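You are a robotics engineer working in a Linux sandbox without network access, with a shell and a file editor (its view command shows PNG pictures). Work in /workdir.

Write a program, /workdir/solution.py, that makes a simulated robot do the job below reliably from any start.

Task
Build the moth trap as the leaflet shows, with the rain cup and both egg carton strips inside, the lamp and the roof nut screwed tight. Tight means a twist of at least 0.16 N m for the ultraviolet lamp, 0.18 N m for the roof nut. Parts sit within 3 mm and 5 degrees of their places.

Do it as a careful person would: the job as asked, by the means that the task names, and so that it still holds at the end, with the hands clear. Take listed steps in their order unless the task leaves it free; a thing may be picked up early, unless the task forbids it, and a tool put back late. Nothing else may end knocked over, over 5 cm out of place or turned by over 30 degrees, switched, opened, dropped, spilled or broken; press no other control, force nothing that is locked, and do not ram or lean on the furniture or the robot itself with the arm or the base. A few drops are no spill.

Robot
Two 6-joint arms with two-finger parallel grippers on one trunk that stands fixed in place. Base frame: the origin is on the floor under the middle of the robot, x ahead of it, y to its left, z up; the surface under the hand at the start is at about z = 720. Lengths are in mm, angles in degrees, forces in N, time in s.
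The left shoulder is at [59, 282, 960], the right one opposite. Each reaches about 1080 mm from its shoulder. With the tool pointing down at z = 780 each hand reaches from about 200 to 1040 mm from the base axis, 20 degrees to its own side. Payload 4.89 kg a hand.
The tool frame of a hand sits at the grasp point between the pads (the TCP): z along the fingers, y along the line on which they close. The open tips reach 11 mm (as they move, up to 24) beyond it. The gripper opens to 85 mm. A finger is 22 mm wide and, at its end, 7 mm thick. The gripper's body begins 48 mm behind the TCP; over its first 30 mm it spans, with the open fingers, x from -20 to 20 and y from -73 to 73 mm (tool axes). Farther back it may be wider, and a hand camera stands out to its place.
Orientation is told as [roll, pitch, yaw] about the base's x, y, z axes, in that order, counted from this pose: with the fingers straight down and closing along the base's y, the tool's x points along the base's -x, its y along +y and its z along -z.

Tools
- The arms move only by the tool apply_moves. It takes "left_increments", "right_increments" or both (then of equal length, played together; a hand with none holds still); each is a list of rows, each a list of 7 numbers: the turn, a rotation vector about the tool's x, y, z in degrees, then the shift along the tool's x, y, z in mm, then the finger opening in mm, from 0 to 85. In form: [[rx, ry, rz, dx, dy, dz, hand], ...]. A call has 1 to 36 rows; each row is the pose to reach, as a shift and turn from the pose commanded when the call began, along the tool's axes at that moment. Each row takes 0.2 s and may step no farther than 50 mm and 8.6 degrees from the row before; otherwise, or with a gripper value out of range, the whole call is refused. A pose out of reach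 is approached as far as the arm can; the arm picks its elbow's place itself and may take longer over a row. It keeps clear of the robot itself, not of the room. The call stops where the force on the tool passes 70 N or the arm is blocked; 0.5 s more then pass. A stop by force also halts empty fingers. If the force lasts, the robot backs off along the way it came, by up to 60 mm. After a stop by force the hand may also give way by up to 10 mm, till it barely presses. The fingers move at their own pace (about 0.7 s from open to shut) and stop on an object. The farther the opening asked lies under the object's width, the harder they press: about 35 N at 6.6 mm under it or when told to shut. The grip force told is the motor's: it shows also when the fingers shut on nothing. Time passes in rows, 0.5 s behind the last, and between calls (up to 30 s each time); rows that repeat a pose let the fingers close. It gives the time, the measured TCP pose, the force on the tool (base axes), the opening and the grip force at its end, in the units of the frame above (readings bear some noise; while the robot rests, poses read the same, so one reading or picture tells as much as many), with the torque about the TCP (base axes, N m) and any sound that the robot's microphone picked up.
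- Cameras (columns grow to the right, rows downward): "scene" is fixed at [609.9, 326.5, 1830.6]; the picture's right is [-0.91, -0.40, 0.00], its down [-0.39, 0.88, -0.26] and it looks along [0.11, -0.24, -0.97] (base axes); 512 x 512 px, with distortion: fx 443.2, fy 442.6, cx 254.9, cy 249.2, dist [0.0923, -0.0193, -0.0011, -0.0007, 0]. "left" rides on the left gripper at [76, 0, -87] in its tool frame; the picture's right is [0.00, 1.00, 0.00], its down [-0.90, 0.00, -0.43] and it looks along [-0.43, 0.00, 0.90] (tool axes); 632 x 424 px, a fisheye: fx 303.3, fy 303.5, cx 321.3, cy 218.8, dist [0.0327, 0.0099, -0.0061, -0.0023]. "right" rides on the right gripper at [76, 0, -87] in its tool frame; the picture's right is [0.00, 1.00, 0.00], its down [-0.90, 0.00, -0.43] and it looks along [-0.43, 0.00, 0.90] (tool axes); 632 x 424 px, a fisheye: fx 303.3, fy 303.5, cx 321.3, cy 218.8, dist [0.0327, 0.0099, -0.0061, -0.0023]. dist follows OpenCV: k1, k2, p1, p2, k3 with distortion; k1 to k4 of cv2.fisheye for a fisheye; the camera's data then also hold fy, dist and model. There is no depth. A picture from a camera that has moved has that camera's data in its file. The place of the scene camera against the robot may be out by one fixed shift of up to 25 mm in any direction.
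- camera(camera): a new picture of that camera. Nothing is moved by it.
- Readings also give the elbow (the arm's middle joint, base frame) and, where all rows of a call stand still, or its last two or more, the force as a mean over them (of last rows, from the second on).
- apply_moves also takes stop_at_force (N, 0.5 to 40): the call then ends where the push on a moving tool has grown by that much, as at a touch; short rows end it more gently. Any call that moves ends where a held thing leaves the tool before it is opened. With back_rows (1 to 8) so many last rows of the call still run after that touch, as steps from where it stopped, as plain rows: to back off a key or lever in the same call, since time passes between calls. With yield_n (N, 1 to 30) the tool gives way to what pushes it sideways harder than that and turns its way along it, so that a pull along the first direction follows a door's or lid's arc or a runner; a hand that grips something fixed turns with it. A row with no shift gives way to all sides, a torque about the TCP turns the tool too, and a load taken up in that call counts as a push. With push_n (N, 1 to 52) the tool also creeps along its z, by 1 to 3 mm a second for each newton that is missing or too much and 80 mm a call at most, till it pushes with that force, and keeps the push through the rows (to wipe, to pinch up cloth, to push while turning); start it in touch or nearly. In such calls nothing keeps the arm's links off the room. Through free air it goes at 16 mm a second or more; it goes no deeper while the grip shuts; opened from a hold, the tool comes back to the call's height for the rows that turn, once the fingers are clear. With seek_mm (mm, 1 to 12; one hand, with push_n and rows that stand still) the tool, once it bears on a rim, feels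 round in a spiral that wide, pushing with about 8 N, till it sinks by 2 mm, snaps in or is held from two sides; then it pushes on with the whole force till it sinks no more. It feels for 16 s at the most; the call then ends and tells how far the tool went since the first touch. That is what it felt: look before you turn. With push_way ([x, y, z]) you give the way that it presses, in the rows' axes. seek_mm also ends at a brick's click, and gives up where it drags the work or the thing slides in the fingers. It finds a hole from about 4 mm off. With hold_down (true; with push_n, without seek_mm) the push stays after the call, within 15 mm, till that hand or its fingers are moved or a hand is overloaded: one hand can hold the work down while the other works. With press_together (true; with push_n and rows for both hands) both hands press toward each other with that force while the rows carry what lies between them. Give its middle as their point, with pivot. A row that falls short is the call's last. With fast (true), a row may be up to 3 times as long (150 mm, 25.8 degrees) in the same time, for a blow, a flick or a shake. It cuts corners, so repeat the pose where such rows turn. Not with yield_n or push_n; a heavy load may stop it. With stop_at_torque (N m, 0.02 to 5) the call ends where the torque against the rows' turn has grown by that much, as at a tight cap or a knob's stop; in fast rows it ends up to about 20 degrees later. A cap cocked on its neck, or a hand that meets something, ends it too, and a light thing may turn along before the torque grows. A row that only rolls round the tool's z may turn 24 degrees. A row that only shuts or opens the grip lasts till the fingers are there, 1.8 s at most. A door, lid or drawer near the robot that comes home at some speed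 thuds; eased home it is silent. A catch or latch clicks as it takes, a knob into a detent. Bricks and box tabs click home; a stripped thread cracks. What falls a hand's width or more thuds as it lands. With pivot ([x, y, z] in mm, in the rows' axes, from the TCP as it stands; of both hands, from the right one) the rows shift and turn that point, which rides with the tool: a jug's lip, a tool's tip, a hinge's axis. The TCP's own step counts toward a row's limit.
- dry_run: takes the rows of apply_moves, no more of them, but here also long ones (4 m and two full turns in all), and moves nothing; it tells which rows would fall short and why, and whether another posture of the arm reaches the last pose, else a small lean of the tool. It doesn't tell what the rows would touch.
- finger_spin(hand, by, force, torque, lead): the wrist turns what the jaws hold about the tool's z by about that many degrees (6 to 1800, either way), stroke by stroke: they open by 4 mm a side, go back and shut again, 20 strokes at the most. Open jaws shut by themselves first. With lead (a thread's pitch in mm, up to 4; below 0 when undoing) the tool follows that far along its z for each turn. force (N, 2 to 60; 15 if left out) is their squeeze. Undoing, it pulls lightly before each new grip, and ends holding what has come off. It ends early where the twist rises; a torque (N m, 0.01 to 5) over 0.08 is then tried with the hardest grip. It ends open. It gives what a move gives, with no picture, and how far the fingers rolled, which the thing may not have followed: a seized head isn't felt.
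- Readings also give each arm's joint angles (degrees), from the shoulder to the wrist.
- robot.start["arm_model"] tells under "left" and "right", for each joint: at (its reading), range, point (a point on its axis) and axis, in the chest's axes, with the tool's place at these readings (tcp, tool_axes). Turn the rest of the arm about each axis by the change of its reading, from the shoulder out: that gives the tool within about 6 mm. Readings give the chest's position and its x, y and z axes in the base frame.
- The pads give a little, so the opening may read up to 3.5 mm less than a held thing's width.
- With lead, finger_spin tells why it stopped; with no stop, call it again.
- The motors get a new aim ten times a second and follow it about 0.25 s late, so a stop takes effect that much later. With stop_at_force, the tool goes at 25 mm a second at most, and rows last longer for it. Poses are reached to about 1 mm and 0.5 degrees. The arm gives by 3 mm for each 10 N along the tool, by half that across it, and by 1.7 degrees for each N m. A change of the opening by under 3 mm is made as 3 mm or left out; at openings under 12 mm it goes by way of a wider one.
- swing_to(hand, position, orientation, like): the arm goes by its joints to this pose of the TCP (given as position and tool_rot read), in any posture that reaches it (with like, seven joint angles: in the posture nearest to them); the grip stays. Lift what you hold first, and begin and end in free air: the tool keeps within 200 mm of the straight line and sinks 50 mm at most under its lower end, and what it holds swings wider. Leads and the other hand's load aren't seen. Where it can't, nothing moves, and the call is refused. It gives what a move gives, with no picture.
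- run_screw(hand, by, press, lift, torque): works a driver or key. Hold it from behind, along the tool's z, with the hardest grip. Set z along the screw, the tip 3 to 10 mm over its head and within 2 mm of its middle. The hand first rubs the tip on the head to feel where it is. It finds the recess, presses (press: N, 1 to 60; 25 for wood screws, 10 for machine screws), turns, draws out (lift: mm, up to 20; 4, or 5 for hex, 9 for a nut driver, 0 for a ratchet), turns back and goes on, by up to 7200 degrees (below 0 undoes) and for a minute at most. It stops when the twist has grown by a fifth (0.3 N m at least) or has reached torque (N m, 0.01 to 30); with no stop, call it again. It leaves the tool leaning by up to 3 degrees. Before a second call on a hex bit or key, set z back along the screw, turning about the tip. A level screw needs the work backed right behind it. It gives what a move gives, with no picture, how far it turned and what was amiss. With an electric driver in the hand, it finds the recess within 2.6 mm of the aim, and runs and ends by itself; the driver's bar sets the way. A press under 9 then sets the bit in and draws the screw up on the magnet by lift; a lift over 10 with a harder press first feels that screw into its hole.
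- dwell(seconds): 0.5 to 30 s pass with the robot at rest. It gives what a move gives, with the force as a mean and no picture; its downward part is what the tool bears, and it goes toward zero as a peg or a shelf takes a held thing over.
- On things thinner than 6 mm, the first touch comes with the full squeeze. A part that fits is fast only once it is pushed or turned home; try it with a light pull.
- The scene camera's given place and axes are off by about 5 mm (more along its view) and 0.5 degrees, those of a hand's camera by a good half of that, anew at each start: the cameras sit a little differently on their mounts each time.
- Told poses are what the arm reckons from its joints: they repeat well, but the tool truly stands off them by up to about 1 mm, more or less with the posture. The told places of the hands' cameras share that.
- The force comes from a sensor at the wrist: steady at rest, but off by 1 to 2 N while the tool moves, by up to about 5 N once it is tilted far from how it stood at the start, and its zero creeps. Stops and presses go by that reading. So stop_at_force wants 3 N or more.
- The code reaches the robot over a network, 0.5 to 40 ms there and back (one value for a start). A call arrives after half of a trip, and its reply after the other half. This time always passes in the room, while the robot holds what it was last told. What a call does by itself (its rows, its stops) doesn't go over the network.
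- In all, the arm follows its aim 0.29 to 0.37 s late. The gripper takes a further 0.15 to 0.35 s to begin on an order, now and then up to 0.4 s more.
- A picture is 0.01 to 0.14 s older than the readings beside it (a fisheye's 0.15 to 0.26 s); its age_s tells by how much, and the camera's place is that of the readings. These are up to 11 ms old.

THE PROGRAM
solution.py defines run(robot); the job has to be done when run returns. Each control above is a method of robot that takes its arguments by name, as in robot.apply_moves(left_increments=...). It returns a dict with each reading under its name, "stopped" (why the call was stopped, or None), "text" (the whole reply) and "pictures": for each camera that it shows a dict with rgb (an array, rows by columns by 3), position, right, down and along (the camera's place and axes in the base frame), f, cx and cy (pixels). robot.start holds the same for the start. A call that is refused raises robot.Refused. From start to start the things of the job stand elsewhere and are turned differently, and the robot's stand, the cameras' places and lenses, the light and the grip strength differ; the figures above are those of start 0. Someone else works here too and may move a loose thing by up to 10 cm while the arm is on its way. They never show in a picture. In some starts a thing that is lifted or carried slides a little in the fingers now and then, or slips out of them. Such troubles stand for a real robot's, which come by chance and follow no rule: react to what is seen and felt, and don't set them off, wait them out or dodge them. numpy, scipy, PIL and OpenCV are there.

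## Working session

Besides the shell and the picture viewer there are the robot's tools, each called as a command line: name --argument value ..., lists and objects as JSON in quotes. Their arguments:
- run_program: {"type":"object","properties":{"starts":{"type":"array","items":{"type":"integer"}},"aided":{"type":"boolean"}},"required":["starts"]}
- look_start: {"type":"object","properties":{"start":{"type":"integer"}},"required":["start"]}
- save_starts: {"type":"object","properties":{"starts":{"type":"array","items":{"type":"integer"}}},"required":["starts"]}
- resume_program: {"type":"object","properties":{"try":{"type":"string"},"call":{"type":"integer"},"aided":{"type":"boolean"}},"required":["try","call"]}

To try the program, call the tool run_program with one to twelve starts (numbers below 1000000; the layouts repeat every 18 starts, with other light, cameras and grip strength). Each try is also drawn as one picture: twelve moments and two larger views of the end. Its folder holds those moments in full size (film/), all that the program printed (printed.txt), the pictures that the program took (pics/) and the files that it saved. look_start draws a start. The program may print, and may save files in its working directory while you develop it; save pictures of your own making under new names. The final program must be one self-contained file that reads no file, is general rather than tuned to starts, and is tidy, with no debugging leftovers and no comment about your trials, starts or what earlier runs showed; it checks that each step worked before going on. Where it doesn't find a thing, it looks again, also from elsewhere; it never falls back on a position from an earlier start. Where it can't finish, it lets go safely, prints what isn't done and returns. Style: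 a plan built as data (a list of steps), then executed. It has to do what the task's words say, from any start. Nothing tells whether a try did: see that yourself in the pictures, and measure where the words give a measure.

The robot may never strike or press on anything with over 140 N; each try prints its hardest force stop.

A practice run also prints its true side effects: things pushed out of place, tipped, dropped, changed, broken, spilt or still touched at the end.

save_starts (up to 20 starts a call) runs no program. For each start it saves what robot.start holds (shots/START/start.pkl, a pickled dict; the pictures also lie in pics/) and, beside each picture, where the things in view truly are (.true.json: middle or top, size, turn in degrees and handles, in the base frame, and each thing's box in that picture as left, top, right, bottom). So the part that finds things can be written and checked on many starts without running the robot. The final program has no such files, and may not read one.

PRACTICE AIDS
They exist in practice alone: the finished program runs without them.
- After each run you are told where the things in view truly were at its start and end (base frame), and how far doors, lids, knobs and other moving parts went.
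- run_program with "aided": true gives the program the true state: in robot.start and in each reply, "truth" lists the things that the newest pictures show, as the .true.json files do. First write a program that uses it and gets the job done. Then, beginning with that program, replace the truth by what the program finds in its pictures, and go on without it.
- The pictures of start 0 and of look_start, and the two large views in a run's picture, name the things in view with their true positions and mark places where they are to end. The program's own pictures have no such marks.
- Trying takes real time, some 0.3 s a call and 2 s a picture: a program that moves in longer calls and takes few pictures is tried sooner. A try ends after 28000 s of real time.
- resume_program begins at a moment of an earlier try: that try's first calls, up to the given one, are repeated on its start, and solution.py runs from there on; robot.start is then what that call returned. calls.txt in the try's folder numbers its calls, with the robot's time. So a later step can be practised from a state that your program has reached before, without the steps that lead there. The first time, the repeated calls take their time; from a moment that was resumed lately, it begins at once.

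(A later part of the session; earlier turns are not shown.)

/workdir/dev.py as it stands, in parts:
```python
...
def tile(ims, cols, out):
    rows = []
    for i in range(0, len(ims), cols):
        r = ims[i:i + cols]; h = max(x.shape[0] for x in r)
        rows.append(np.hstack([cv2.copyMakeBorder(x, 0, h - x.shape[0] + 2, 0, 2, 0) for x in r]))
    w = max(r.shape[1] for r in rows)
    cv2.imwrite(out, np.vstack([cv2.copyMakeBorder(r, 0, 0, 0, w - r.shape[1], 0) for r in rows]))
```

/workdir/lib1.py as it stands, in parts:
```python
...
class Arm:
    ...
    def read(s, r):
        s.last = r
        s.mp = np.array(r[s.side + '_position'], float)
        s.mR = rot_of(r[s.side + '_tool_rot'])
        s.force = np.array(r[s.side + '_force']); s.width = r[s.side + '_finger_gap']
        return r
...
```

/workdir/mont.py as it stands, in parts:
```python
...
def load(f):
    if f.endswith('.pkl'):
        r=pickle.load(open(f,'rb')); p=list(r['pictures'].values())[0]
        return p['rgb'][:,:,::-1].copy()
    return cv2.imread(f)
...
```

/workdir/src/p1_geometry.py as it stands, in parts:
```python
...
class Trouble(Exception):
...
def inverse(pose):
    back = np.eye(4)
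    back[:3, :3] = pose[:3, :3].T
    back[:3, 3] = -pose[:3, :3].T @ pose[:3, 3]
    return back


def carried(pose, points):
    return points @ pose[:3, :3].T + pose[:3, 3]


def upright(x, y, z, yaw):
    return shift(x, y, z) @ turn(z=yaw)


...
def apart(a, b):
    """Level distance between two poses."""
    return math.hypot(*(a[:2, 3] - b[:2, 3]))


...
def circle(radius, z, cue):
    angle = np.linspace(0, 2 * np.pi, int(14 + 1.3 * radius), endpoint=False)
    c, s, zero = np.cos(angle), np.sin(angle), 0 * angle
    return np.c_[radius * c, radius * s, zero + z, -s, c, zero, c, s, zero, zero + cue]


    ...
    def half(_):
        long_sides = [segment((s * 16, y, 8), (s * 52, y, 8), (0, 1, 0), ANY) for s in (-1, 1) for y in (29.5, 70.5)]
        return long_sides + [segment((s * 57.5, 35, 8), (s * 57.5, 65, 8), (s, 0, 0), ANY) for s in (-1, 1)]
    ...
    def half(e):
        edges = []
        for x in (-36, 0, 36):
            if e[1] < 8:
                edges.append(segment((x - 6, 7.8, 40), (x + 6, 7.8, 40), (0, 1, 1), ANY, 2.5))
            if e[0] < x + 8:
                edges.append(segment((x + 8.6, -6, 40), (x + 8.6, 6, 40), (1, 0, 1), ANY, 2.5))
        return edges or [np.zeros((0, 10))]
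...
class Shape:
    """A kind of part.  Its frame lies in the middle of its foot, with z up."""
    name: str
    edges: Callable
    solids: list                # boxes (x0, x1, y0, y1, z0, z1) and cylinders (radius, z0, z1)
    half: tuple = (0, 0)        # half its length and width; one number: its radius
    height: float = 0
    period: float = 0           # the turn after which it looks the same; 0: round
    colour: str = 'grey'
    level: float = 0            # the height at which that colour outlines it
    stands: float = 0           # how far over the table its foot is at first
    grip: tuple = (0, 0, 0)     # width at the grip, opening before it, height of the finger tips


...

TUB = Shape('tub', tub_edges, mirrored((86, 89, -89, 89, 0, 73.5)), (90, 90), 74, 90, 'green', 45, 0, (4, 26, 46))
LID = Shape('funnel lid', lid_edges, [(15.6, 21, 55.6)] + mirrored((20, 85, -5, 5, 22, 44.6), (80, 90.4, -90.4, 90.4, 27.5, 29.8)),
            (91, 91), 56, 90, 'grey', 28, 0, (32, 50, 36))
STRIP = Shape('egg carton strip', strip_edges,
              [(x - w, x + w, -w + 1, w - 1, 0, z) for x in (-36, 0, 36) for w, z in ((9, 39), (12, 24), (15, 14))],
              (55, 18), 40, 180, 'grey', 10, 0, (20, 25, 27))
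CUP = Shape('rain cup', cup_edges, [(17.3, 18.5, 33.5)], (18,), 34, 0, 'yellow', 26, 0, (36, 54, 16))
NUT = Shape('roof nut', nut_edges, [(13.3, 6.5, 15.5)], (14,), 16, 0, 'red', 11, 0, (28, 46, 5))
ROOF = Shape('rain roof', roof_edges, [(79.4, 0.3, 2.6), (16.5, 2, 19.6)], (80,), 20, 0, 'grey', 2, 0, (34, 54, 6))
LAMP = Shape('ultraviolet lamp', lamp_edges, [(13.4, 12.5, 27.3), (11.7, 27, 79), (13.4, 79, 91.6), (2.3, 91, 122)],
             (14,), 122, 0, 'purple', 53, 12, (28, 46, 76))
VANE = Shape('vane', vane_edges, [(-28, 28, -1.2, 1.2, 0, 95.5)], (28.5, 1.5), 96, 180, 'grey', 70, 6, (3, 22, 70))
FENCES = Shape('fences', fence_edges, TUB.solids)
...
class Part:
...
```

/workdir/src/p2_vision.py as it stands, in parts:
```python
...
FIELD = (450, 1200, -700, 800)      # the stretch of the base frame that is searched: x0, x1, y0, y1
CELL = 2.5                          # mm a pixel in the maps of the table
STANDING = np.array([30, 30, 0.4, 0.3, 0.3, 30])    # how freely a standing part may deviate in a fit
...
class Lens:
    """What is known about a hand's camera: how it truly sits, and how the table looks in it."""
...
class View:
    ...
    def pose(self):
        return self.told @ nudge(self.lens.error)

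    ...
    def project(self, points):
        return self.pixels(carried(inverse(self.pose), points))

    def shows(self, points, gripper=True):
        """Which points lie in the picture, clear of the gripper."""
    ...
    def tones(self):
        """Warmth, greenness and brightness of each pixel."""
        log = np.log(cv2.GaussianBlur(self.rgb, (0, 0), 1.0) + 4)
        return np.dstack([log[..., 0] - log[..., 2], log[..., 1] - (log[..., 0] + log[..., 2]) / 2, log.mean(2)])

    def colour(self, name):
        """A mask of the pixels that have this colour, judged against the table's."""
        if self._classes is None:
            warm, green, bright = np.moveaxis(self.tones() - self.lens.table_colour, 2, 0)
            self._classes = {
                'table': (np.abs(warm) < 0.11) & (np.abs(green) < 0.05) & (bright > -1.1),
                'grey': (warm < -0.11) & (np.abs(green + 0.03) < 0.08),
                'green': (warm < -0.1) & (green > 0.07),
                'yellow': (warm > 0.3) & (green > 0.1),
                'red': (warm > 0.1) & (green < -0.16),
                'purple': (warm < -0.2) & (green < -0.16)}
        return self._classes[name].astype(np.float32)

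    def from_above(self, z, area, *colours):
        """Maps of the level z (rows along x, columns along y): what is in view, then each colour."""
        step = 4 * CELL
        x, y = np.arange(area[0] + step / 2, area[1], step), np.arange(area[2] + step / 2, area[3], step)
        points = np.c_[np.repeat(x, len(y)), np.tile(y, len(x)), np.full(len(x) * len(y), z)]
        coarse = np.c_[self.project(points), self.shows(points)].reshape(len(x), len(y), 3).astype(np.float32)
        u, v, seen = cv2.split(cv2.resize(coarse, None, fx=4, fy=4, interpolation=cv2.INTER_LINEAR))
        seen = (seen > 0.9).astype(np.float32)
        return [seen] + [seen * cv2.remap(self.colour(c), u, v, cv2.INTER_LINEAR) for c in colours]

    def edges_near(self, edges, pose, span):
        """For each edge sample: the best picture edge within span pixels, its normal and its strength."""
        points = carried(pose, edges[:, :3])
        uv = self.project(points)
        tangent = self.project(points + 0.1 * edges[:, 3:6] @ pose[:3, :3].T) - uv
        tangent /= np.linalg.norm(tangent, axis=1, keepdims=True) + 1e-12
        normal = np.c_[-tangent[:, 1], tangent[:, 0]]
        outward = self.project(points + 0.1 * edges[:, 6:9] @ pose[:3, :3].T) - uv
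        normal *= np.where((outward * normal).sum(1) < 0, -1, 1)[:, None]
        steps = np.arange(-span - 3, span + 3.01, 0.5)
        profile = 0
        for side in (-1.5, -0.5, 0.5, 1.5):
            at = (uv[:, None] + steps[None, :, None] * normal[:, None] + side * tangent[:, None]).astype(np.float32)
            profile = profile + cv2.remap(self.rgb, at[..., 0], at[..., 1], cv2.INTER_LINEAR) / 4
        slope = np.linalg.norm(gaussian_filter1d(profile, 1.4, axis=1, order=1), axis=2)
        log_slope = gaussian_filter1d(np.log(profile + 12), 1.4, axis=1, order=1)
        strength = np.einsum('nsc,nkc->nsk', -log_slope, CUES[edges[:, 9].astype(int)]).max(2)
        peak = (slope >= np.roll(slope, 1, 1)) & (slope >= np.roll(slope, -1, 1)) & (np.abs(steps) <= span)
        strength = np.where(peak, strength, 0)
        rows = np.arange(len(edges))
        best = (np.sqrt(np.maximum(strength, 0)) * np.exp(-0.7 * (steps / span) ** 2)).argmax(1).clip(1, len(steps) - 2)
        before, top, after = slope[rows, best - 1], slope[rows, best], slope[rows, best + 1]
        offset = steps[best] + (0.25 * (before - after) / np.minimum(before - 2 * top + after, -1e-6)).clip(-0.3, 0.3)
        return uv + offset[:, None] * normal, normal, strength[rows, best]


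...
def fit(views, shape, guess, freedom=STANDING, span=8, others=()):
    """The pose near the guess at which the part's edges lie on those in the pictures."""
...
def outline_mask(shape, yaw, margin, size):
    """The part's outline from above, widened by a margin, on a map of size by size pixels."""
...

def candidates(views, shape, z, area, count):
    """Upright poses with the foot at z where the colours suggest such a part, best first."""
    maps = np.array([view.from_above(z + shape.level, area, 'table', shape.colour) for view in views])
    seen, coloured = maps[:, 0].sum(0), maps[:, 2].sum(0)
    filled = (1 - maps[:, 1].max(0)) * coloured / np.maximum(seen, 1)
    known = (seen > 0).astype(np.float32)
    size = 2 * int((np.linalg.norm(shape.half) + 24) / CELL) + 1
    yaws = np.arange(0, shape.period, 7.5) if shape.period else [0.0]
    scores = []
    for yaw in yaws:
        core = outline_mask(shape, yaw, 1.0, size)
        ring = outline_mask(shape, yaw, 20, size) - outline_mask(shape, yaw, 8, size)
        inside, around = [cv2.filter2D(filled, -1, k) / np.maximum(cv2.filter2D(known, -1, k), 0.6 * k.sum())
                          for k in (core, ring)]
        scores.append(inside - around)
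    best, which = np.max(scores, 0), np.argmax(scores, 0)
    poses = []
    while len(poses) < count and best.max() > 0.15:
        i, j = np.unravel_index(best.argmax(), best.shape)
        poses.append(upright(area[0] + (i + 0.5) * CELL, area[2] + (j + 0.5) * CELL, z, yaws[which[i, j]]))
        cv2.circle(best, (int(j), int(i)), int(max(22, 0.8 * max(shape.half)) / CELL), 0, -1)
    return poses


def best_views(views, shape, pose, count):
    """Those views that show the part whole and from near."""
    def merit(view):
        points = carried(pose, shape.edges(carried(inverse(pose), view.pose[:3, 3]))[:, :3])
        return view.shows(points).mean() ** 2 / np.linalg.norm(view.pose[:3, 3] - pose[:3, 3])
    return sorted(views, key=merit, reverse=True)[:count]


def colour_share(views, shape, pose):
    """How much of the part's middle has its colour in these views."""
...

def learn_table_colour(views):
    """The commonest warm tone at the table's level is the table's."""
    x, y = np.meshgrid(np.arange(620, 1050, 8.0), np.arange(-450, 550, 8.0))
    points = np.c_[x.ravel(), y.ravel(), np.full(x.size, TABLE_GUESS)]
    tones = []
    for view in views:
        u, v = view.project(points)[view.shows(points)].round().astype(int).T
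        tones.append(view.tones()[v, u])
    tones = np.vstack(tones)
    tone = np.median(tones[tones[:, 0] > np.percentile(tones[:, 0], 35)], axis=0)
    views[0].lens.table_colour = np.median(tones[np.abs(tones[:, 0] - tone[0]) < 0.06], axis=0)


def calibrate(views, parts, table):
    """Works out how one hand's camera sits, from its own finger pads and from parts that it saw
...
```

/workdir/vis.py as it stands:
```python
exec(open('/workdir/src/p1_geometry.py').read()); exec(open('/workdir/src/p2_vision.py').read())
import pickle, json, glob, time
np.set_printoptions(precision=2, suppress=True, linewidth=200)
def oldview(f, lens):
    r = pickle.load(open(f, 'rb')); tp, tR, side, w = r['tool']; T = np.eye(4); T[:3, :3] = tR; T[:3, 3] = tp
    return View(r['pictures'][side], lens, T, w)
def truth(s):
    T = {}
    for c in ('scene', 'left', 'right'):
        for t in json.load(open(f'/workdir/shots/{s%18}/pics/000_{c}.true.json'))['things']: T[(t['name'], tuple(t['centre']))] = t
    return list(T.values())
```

View /workdir/v/m.png

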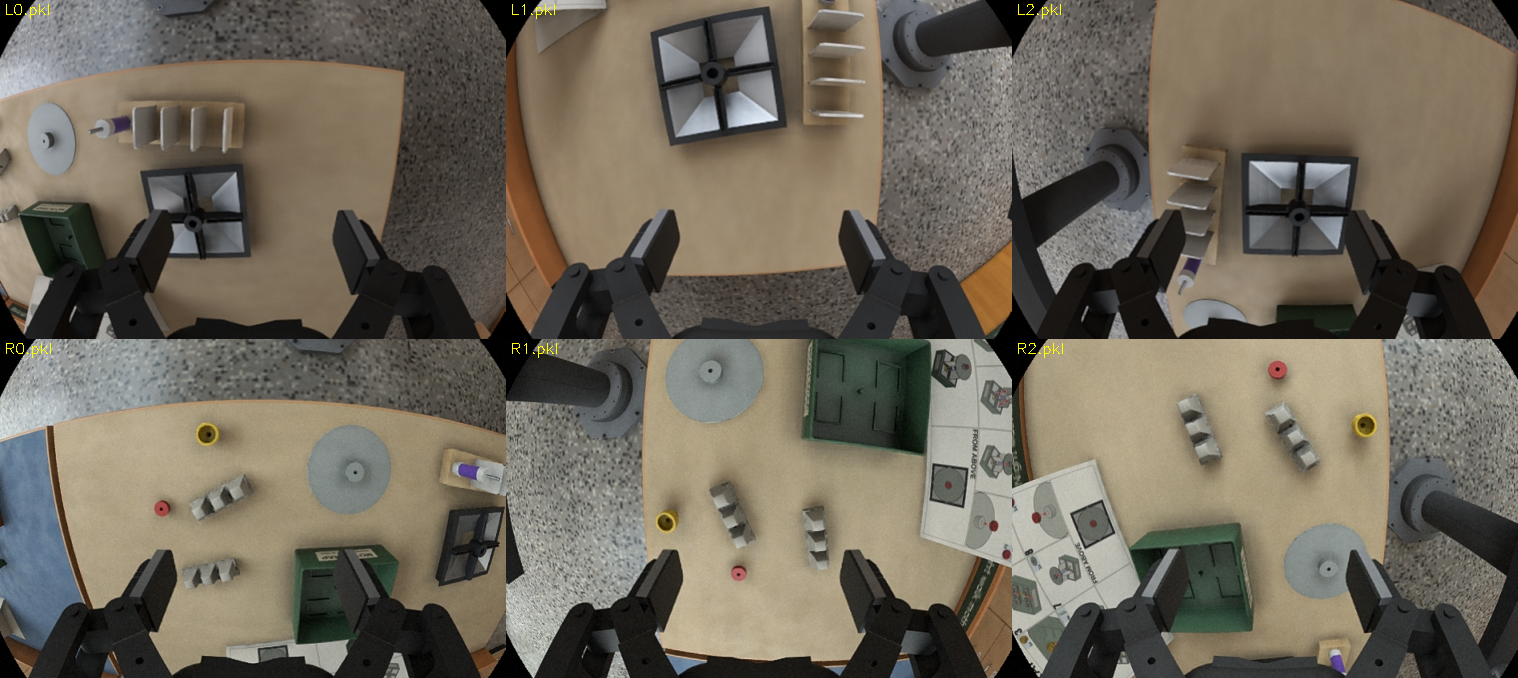

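```bash
cd /workdir && cat > t2.py <<'E'
from vis import *
from dev import tile
import sys
ims=[]
for s in map(int, sys.argv[1:]):
    V = {}
    for a in 'LR':
        lens = Lens(); V[a] = [oldview(f'runs/006_start{s}/{a}{k}.pkl', lens) for k in range(3)]
        learn_table_colour(V[a]); calibrate(V[a], [], 720)
    for v in (V['L'][0], V['R'][0], V['R'][2]):
        im = np.zeros(v.rgb.shape, np.uint8)
        for n,c in (('table',(60,110,150)),('grey',(200,200,200)),('green',(0,160,0)),('yellow',(0,255,255)),('red',(0,0,255)),('purple',(255,0,255))):
            im[v.colour(n)>0]=c
        ims.append(cv2.resize(im,None,fx=.8,fy=.8))
tile(ims,3,'v/m.png')
E
python t2.py 19 20 21
```

```text
(no output)
```

View /workdir/v/m.png

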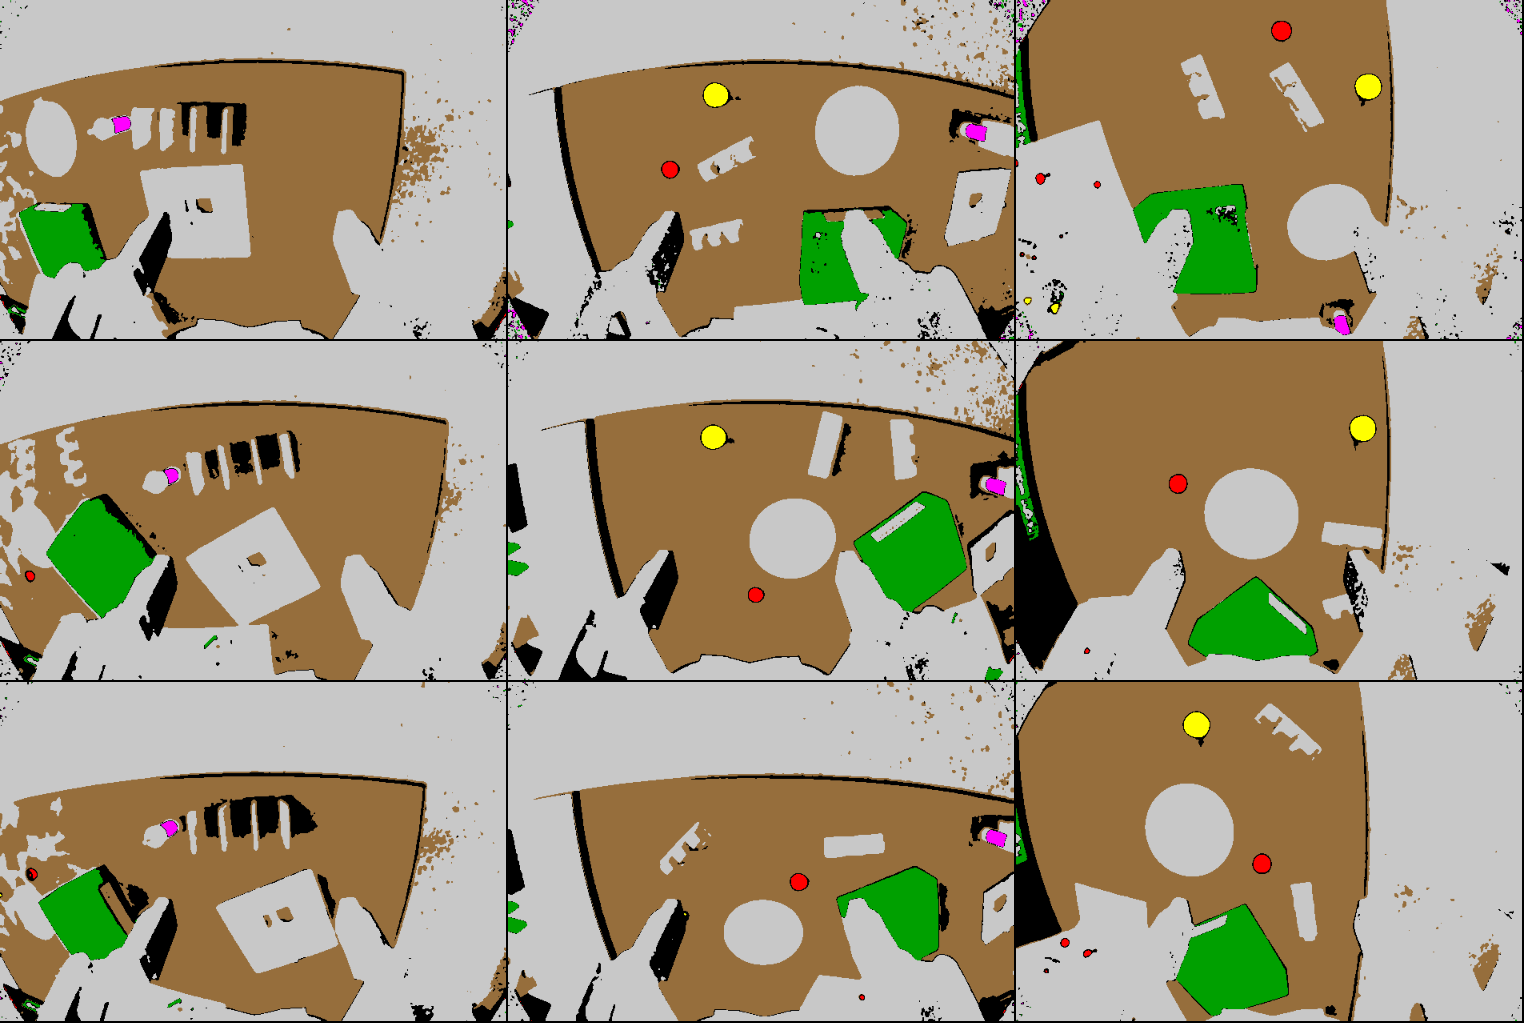

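```bash
cd /workdir && cat > t2.py <<'E'
from vis import *
from dev import tile
import sys
ims=[]
for s in map(int, sys.argv[1:]):
    V = {}
    for a in 'LR':
        lens = Lens(); V[a] = [oldview(f'runs/006_start{s}/{a}{k}.pkl', lens) for k in range(3)]
        learn_table_colour(V[a]); calibrate(V[a], [], 720)
    views=V['L']+V['R']; T=truth(s)
    for sh,n in ((STRIP,2),(LAMP,1),(VANE,4)):
        z=720+sh.stands
        maps = np.array([view.from_above(z + sh.level, FIELD, 'table', sh.colour) for view in views])
        seen, coloured = maps[:, 0].sum(0), maps[:, 2].sum(0)
        filled = (1 - maps[:, 1].max(0)) * coloured / np.maximum(seen, 1)
        im=cv2.cvtColor((filled*255).astype(np.uint8),cv2.COLOR_GRAY2BGR); im[seen==0]=(80,0,0)
        print(s,sh.name,[t['centre'][:2] for t in T if sh.name in t['name'] and 'rack' not in t['name']])
        for g in candidates(views,sh,z,FIELD,2*n+2):
            ch=best_views(views,sh,g,2); f=fit(ch,sh,g,STANDING*[1,1,3,1,1,1],12)
            print('   ',g[:2,3],f.pose[:3,3],round(f.support,2),f.count,round(colour_share(ch,sh,f.pose),2))
            cv2.circle(im,(int((g[1,3]-FIELD[2])/CELL),int((g[0,3]-FIELD[0])/CELL)),3,(0,0,255),-1)
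        ims.append(im)
tile(ims,3,'v/m.png')
E
python t2.py 19 20
```

```text
19 egg carton strip [[882.0, -370.0], [736.0, -341.0]]
    [1088.75  613.75] [1096.26  620.72  720.05] 0.97 31 1.0
    [776.25 188.75] [775.85 187.8  719.6 ] 0.37 78 1.0
    [771.25 253.75] [772.23 252.89 720.94] 0.37 80 1.0
    [916.25 186.25] [918.36 196.99 720.33] 0.31 43 1.0
    [811.25 158.75] [801.81 150.22 719.9 ] 0.27 48 1.0
    [876.25 291.25] [865.4  284.89 719.79] 0.31 62 1.0
19 ultraviolet lamp [[665.0, 114.0]]
    [663.75 118.75] [663.88 115.11 733.26] 0.84 226 0.81
    [661.25  98.75] [663.88 115.11 733.26] 0.84 226 0.81
    [661.25 138.75] [663.97 117.28 731.38] 0.72 193 0.91
19 vane [[677.0, 291.0], [674.0, 249.0], [672.0, 208.0], [669.0, 166.0]]
    [1041.25  573.75] [1035.36  578.59  726.  ] 0.26 9 1.0
    [671.25 203.75] [671.19 206.56 725.49] 0.91 111 1.0
    [ 673.75 -181.25] [ 681.2  -183.81  726.06] 0.23 28 1.0
    [1068.75  571.25] [1066.4   576.93  726.  ] 0.28 11 1.0
    [1018.75  571.25] [1022.64  575.63  726.01] 0.22 10 1.0
    [668.75 161.25] [668.36 164.44 725.73] 0.73 89 1.0
    [863.75 108.75] [864.35 123.51 726.05] 0.27 24 0.5
    [896.25 543.75] [899.95 545.32 726.  ] 0.07 5 0.7
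    [668.75 -93.75] [666.12 -95.47 725.95] 0.15 18 0.88
    [1038.75   78.75] [1035.61   74.48  726.  ] 0.15 6 1.0
20 egg carton strip [[639.0, -27.0], [643.0, -173.0]]
    [793.75 318.75] [795.42 315.75 720.94] 0.25 52 1.0
    [828.75 261.25] [826.71 263.62 720.45] 0.28 58 1.0
    [1033.75  296.25] [1035.32  297.35  720.77] 0.48 78 0.97
    [1113.75  -38.75] [1114.96  -41.86  720.  ] 0.51 41 1.0
    [928.75 286.25] [925.45 284.54 719.11] 0.36 65 1.0
    [873.75 251.25] [875.4  254.18 718.92] 0.31 56 1.0
20 ultraviolet lamp [[684.0, 193.0]]
    [686.25 193.75] [684.81 193.03 730.92] 0.89 229 0.28
20 vane [[654.0, 368.0], [661.0, 327.0], [668.0, 285.0], [676.0, 244.0]]
    [668.75 283.75] [668.36 285.99 726.28] 0.94 115 0.97
    [ 653.75 -183.75] [ 658.17 -189.95  727.43] 0.54 66 1.0
    [676.25 243.75] [668.93 242.38 725.21] 0.76 93 1.0
    [651.25 368.75] [653.83 369.44 725.81] 0.99 121 1.0
    [633.75 -76.25] [626.09 -66.25 725.72] 0.24 29 0.5
    [ 796.25 -188.75] [ 798.23 -197.02  725.99] 0.08 10 1.0
    [ 761.25 -243.75] [ 761.65 -248.43  726.  ] 0.02 3 1.0
    [771.25 -76.25] [767.53 -71.61 726.34] 0.32 39 0.97
    [1011.25  -66.25] [987.69 -68.98 725.97] 0.22 12 0.0
    [ 833.75 -251.25] [ 830.95 -275.19  726.  ] 0.2 25 0.75
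```

View /workdir/v/m.png

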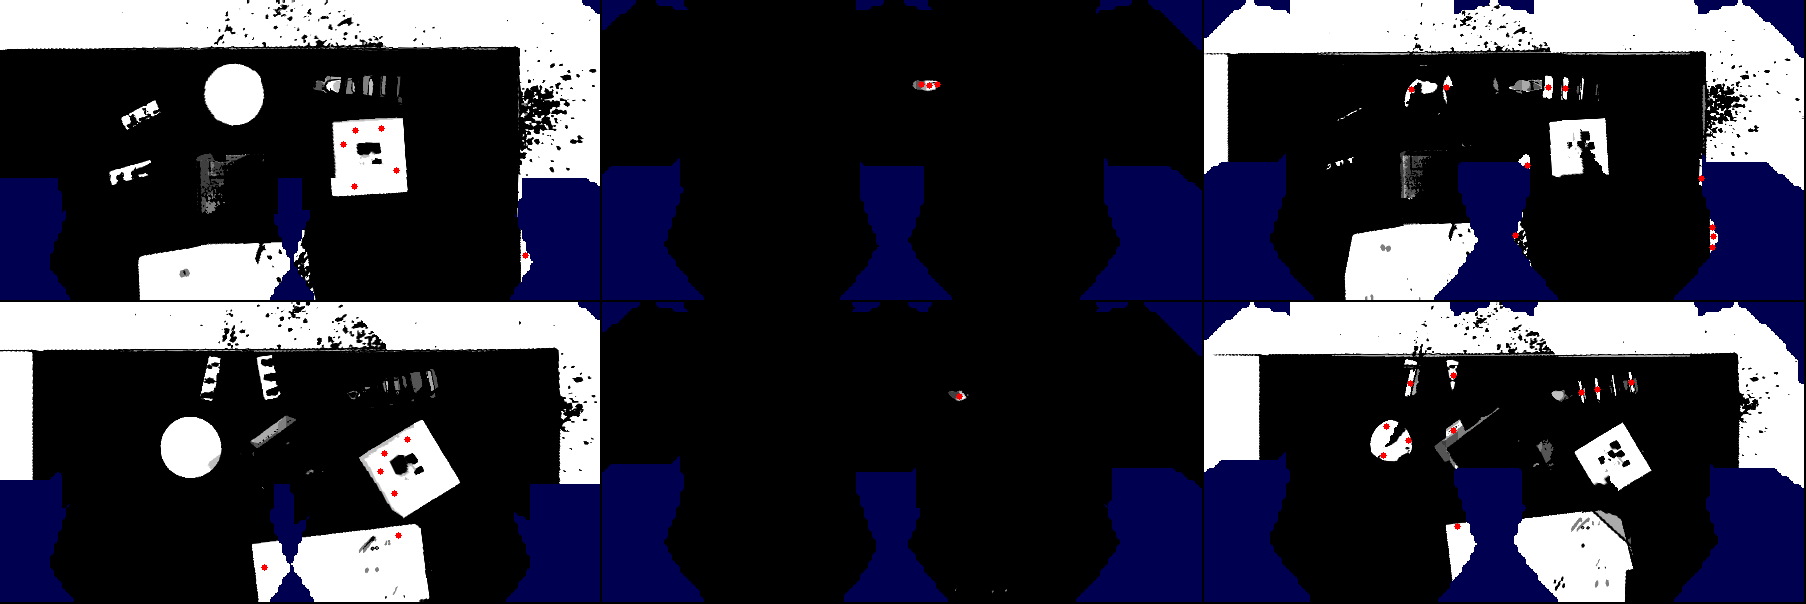

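```bash
cd /workdir && python - <<'E'
import re
g=open('src/p1_geometry.py').read()
g=g.replace("""    level: float = 0            # the height at which that colour outlines it""","""    levels: tuple = ()          # heights at which that colour fills its outline""")
for a,b in (("'green', 45,","'green', (4, 72),"),("'grey', 28,","'grey', (28,),"),("'grey', 10,","'grey', (8,),"),("'yellow', 26,","'yellow', (20, 33),"),("'red', 11,","'red', (7, 15),"),("'grey', 2,","'grey', (2,),"),("'purple', 53,","'purple', (36, 62),"),("'grey', 70,","'grey', (26, 88),")):
    assert a in g; g=g.replace(a,b)
open('src/p1_geometry.py','w').write(g)
v=open('src/p2_vision.py').read()
v=v.replace("""                'table': (np.abs(warm) < 0.11) & (np.abs(green) < 0.05) & (bright > -1.1),
""","").replace("warm, green, bright = np","warm, green = np").replace("""        \"\"\"Warmth, greenness and brightness of each pixel.\"\"\"""","""        \"\"\"Warmth and greenness of each pixel.\"\"\"""").replace(""" / 2, log.mean(2)])""",""" / 2])""")
a=v.index("    def from_above"); b=v.index("    def edges_near")
v=v[:a]+'''    def from_above(self, z, area, colour):
        """Two maps of the level z (rows along x, columns along y): what is in view, and what has the colour."""
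        step = 4 * CELL
        x, y = np.arange(area[0] + step / 2, area[1], step), np.arange(area[2] + step / 2, area[3], step)
        points = np.c_[np.repeat(x, len(y)), np.tile(y, len(x)), np.full(len(x) * len(y), z)]
        coarse = np.c_[self.project(points), self.shows(points)].reshape(len(x), len(y), 3).astype(np.float32)
        u, v, seen = cv2.split(cv2.resize(coarse, None, fx=4, fy=4, interpolation=cv2.INTER_LINEAR))
        seen = (seen > 0.9).astype(np.float32)
        return seen, seen * cv2.remap(self.colour(colour), u, v, cv2.INTER_LINEAR)

'''+v[b:]
a=v.index("def candidates"); b=v.index("def learn_table_colour")
v=v[:a]+'''def candidates(views, shape, z, area, count, others):
    """Upright poses with the foot at z where the colours suggest such a part, best first."""
    x, y = np.arange(area[0] + CELL / 2, area[1], CELL), np.arange(area[2] + CELL / 2, area[3], CELL)
    weights, filled = 0, 0
    for view in views:
        seen, coloured = np.min([view.from_above(z + level, area, shape.colour) for level in shape.levels], axis=0)
        eye = view.pose[:3, 3]
        weight = ((1 + ((x[:, None] - eye[0]) ** 2 + (y - eye[1]) ** 2) / (eye[2] - z) ** 2) ** -2).astype(np.float32)
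        weights, filled = weights + weight * seen, filled + weight * coloured
    known, filled = (weights > 0).astype(np.float32), filled / np.maximum(weights, 1e-9)
    size = 2 * int((np.linalg.norm(shape.half) + 24) / CELL) + 1
    yaws = np.arange(0, shape.period, 7.5) if shape.period else [0.0]
    scores = []
    for yaw in yaws:
        core = outline_mask(shape, yaw, 1.0, size)
        ring = outline_mask(shape, yaw, 18, size) - outline_mask(shape, yaw, 6, size)
        inside, around = [cv2.filter2D(filled, -1, k) / np.maximum(cv2.filter2D(known, -1, k), 0.7 * k.sum())
                          for k in (core, ring)]
        scores.append(inside * (1 - around) ** 3)
    best, which = np.max(scores, 0), np.argmax(scores, 0)
    for other in others:
        if not other.fitted:
            best[np.hypot(x[:, None] - other.pose[0, 3], y - other.pose[1, 3]) < max(other.shape.half[-1], 16) + 6] = 0
    poses = []
    while len(poses) < count and best.max() > 0.08:
        i, j = np.unravel_index(best.argmax(), best.shape)
        poses.append(upright(x[i], y[j], z, yaws[which[i, j]]))
        best[np.hypot(x[:, None] - x[i], y - y[j]) < max(22, 0.8 * max(shape.half))] = 0
    return poses


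def share_in_view(view, shape, pose):
    return view.shows(carried(pose, shape.edges(carried(inverse(pose), view.pose[:3, 3]))[:, :3])).mean()


def best_views(views, shape, pose, count):
    """Those views that show the part whole and from near."""
    return sorted(views, key=lambda v: -share_in_view(v, shape, pose) ** 2 / np.linalg.norm((v.pose - pose)[:3, 3]))[:count]


def detect(views, shape, z, area=FIELD, count=1, others=()):
    """Fits of up to count such parts that stand with their feet at z, best first."""
    fits = []
    for guess in candidates(views, shape, z, area, 2 * count + 2, others):
        chosen = best_views(views, shape, guess, 3)
        found = fit(chosen, shape, guess, STANDING * [1, 1, 3, 1, 1, 1], 8, others)
        if found.good and apart(found.pose, guess) < 15 and max(share_in_view(v, shape, guess) for v in chosen) > 0.6:
            fits.append(found)
    kept = []
    for found in sorted(fits, key=lambda f: -f.support):
        if all(apart(found.pose, k.pose) > 25 for k in kept):
            kept.append(found)
    return kept[:count]


'''+v[b:]
open('src/p2_vision.py','w').write(v)
E
cat > t1.py <<'E'
from vis import *
import sys
for s in map(int, sys.argv[1:]):
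    t0 = time.time(); V = {}
    for a in 'LR':
        lens = Lens(); V[a] = [oldview(f'runs/006_start{s}/{a}{k}.pkl', lens) for k in range(3)]
        learn_table_colour(V[a]); calibrate(V[a], [], 720)
    views = V['L'] + V['R']; parts = []; T = truth(s); print(s,end=' ')
    for sh, n in ((TUB, 1), (LID, 1), (ROOF, 1), (CUP, 1), (NUT, 1), (LAMP, 1), (VANE, 4), (STRIP, 2)):
        fs = detect(views, sh, 720 + sh.stands, count=n, others=parts)
        if len(fs) < n: print('   MISSING', sh.name, n - len(fs),end='')
        for f in fs:
            parts.append(Part(sh, f.pose))
            t = min((t for t in T if sh.name in t['name'] and 'rack' not in t['name']), key=lambda t: np.hypot(*(f.pose[:2, 3] - t['centre'][:2])))
            print(f' | {sh.name[-4:]} {np.hypot(*(f.pose[:2,3]-t["centre"][:2])):.1f} s{f.support:.2f}', end='')
    print(' t', round(time.time() - t0, 1))
E
python t1.py 18 19 20 21 22 23 24 25 26
```

```text
18  | tub 0.7 s0.85 |  lid 0.7 s0.94 | roof 1.1 s0.84 |  cup 0.5 s0.96 |  nut 0.1 s0.95   MISSING ultraviolet lamp 1 | vane 0.8 s0.95 | vane 0.7 s0.89 | vane 1.1 s0.88 | vane 0.5 s0.88 | trip 296.2 s0.73 | trip 5.9 s0.64 t 6.8
19  | tub 0.6 s0.82 |  lid 1.2 s0.67 | roof 0.3 s0.88 |  cup 1.6 s0.94 |  nut 1.4 s0.98 | lamp 1.0 s0.69   MISSING vane 4 | trip 1.5 s0.77 | trip 1.3 s0.72 t 6.7
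20    MISSING tub 1 |  lid 1.2 s0.92 | roof 0.1 s0.79 |  cup 2.4 s0.77 |  nut 2.5 s0.83 | lamp 0.6 s0.89   MISSING vane 1 | vane 1.4 s0.96 | vane 0.5 s0.93 | vane 0.7 s0.87 | trip 1.3 s0.69 | trip 2.2 s0.62 t 6.6
21    MISSING tub 1 |  lid 1.0 s0.74 | roof 0.5 s0.98 |  cup 0.2 s0.88 |  nut 0.3 s1.00 | lamp 1.8 s0.87   MISSING vane 2 | vane 2.2 s0.94 | vane 2.4 s0.90 | trip 1.3 s0.85 | trip 1.3 s0.62 t 6.6
22    MISSING tub 1 |  lid 0.7 s0.82 | roof 0.2 s0.96 |  cup 0.1 s0.90 |  nut 0.9 s0.95 | lamp 1.5 s0.86   MISSING vane 2 | vane 1.9 s0.93 | vane 2.9 s0.85 | trip 1.0 s0.74 | trip 1.8 s0.61 t 6.8
23  | tub 0.3 s0.69 |  lid 1.1 s0.69 | roof 0.6 s0.80 |  cup 1.5 s0.69 |  nut 1.1 s0.93 | lamp 1.4 s0.73   MISSING vane 1 | vane 1.9 s0.83 | vane 2.1 s0.81 | vane 1.9 s0.72   MISSING egg carton strip 1 | trip 1.1 s0.66 t 6.5
24    MISSING tub 1 |  lid 0.3 s0.90 | roof 0.9 s0.95 |  cup 1.4 s0.93 |  nut 1.2 s0.99 | lamp 0.5 s0.90   MISSING vane 2 | vane 1.1 s0.96 | vane 1.1 s0.92 | trip 2.6 s0.66 | trip 2.1 s0.63 t 6.4
25  | tub 1.3 s0.82 |  lid 0.6 s0.94 | roof 0.9 s0.74 |  cup 2.0 s0.92 |  nut 1.3 s0.87   MISSING ultraviolet lamp 1 | vane 0.0 s0.94 | vane 0.7 s0.88 | vane 0.5 s0.86 | vane 1.4 s0.78 | trip 1.2 s0.71 | trip 4.0 s0.61 t 6.4
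26  | tub 1.7 s0.79 |  lid 0.9 s0.94 | roof 3.1 s0.83 |  cup 1.0 s0.84 |  nut 2.6 s0.81 | lamp 0.9 s0.84   MISSING vane 2 | vane 0.3 s0.97 | vane 0.7 s0.94 | trip 3.1 s0.68 | trip 1.3 s0.63 t 6.4
```

```bash
cd /workdir && cat > t3.py <<'E'
from vis import *
import matplotlib
E
cat > t3.py <<'E'
from vis import *
ims=[]
from dev import tile
for s in range(18):
    T=truth(s); row=[]
    im=np.full((260,480,3),255,np.uint8)
    P=lambda x,y:(int((650-y)*0.4),int((1130-x)*0.4))
    for t in sorted(T,key=lambda t:t['name']):
        x,y=t['centre'][:2]; n=t['name']
        dl,dr=np.hypot(x-60,y-420),np.hypot(x-60,y+420)
        if n not in('vane',): row.append(f"{n.split()[-1][:4]} {dl:.0f}/{dr:.0f}")
        half={'tub':(90,90),'lid':(91,91),'strip':(55,18),'rack':(110,36)}.get(n.split()[-1])
        if half:
            c=carried(upright(x,y,0,t['yaw']),np.array([[a*half[0],b*half[1],0] for a,b in((1,1),(1,-1),(-1,-1),(-1,1))]))
            cv2.polylines(im,[np.array([P(*p[:2]) for p in c])],True,(0,140,0) if 'tub' in n else (0,0,0),1+('tub' in n))
        elif n!='vane': cv2.circle(im,P(x,y),int(0.4*{'roof':80,'cup':18,'nut':14,'lamp':14}.get(n.split()[-1],5)),{'cup':(0,200,200),'nut':(0,0,255),'lamp':(255,0,255)}.get(n.split()[-1],(0,0,0)),1 if n.endswith('roof') else -1)
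    for sg in(1,-1): cv2.circle(im,P(60,420*sg),int(.4*860),(255,150,0),1)
    cv2.putText(im,str(s),(4,14),0,.5,(0,0,255),1); ims.append(im)
    print(s,' '.join(row))
tile(ims,4,'v/m.png')
E
python t3.py; python -c "
import json; d=json.load(open('/workdir/shots/0/pics/000_scene.true.json')); print(d['things'][:3])"
```

```text
0 stri 716/882 stri 1155/938 lid 846/1194 tub 885/1012 cup 975/624 roof 890/786 nut 1083/802 lamp 647/993 rack 652/1067
1 stri 1140/824 stri 1018/681 lid 800/1009 tub 1015/913 cup 960/571 roof 822/697 nut 1110/693 lamp 678/807 rack 649/872
2 stri 731/700 stri 832/633 lid 810/1095 tub 875/893 cup 963/575 roof 991/782 nut 1123/879 lamp 664/875 rack 625/927
3 stri 867/741 stri 1083/684 lid 837/1153 tub 946/920 cup 1195/821 roof 1115/876 nut 981/771 lamp 684/888 rack 654/947
4 stri 702/727 stri 946/604 lid 829/1145 tub 882/923 cup 991/511 roof 986/804 nut 893/615 lamp 607/792 rack 606/874
5 stri 1078/950 stri 997/657 lid 797/1224 tub 860/994 cup 711/680 roof 901/823 nut 1007/957 lamp 577/987 rack 585/1063
6 stri 730/733 stri 1069/785 lid 846/1149 tub 944/1014 cup 931/582 roof 1036/893 nut 1065/637 lamp 624/834 rack 618/911
7 stri 1162/878 stri 810/720 lid 884/1214 tub 901/988 cup 1027/675 roof 958/837 nut 1035/793 lamp 701/979 rack 678/1036
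8 stri 776/695 stri 962/658 lid 800/1180 tub 763/880 cup 831/683 roof 1069/938 nut 1101/840 lamp 588/895 rack 586/971
9 stri 803/645 stri 959/603 lid 828/1147 tub 849/911 cup 1074/746 roof 1011/818 nut 671/719 lamp 652/956 rack 628/1015
10 stri 693/734 stri 1080/715 lid 912/1189 tub 838/897 cup 912/598 roof 960/787 nut 847/651 lamp 610/890 rack 618/971
11 stri 737/720 stri 880/649 lid 809/1187 tub 855/960 cup 979/738 roof 1046/926 nut 875/772 lamp 627/942 rack 615/1011
12 stri 909/978 stri 875/616 lid 856/1124 tub 722/804 cup 1133/826 roof 1005/809 nut 922/865 lamp 627/925 rack 637/1006
13 stri 711/696 stri 1025/600 lid 778/1100 tub 876/889 cup 1126/806 roof 968/776 nut 1134/757 lamp 630/829 rack 577/873
14 stri 672/811 stri 1044/707 lid 935/1260 tub 853/926 cup 824/689 roof 999/858 nut 1100/849 lamp 659/1008 rack 681/1089
15 stri 878/798 stri 993/749 lid 778/1130 tub 813/978 cup 848/696 roof 1007/935 nut 1168/931 lamp 626/1011 rack 620/1078
16 stri 703/756 stri 924/646 lid 839/1189 tub 902/1004 cup 1013/649 roof 970/855 nut 1071/820 lamp 653/852 rack 624/915
17 stri 826/665 stri 1077/667 lid 900/1114 tub 863/890 cup 936/585 roof 986/804 nut 1192/834 lamp 722/993 rack 672/1023
[{'name': 'moth trap tub', 'centre': [901.0, 143.0, 757.0], 'size': [180.0, 180.0, 74.0], 'yaw': 57.0, 'tilt': 0, 'foot_top_z': [720.0, 794.0], 'box': [118, 199, 221, 301]}, {'name': 'egg carton strip', 'centre': [726.0, 158.0, 740.0], 'size': [110.0, 36.0, 40.0], 'yaw': -110.0, 'tilt': 0, 'foot_top_z': [720.0, 760.0], 'box': [212, 265, 253, 307]}, {'name': 'egg carton strip', 'centre': [986.0, -271.0, 740.0], 'size': [110.0, 36.0, 40.0], 'yaw': 92.0, 'tilt': 0, 'foot_top_z': [720.0, 760.0], 'box': [197, 88, 226, 129]}]
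```

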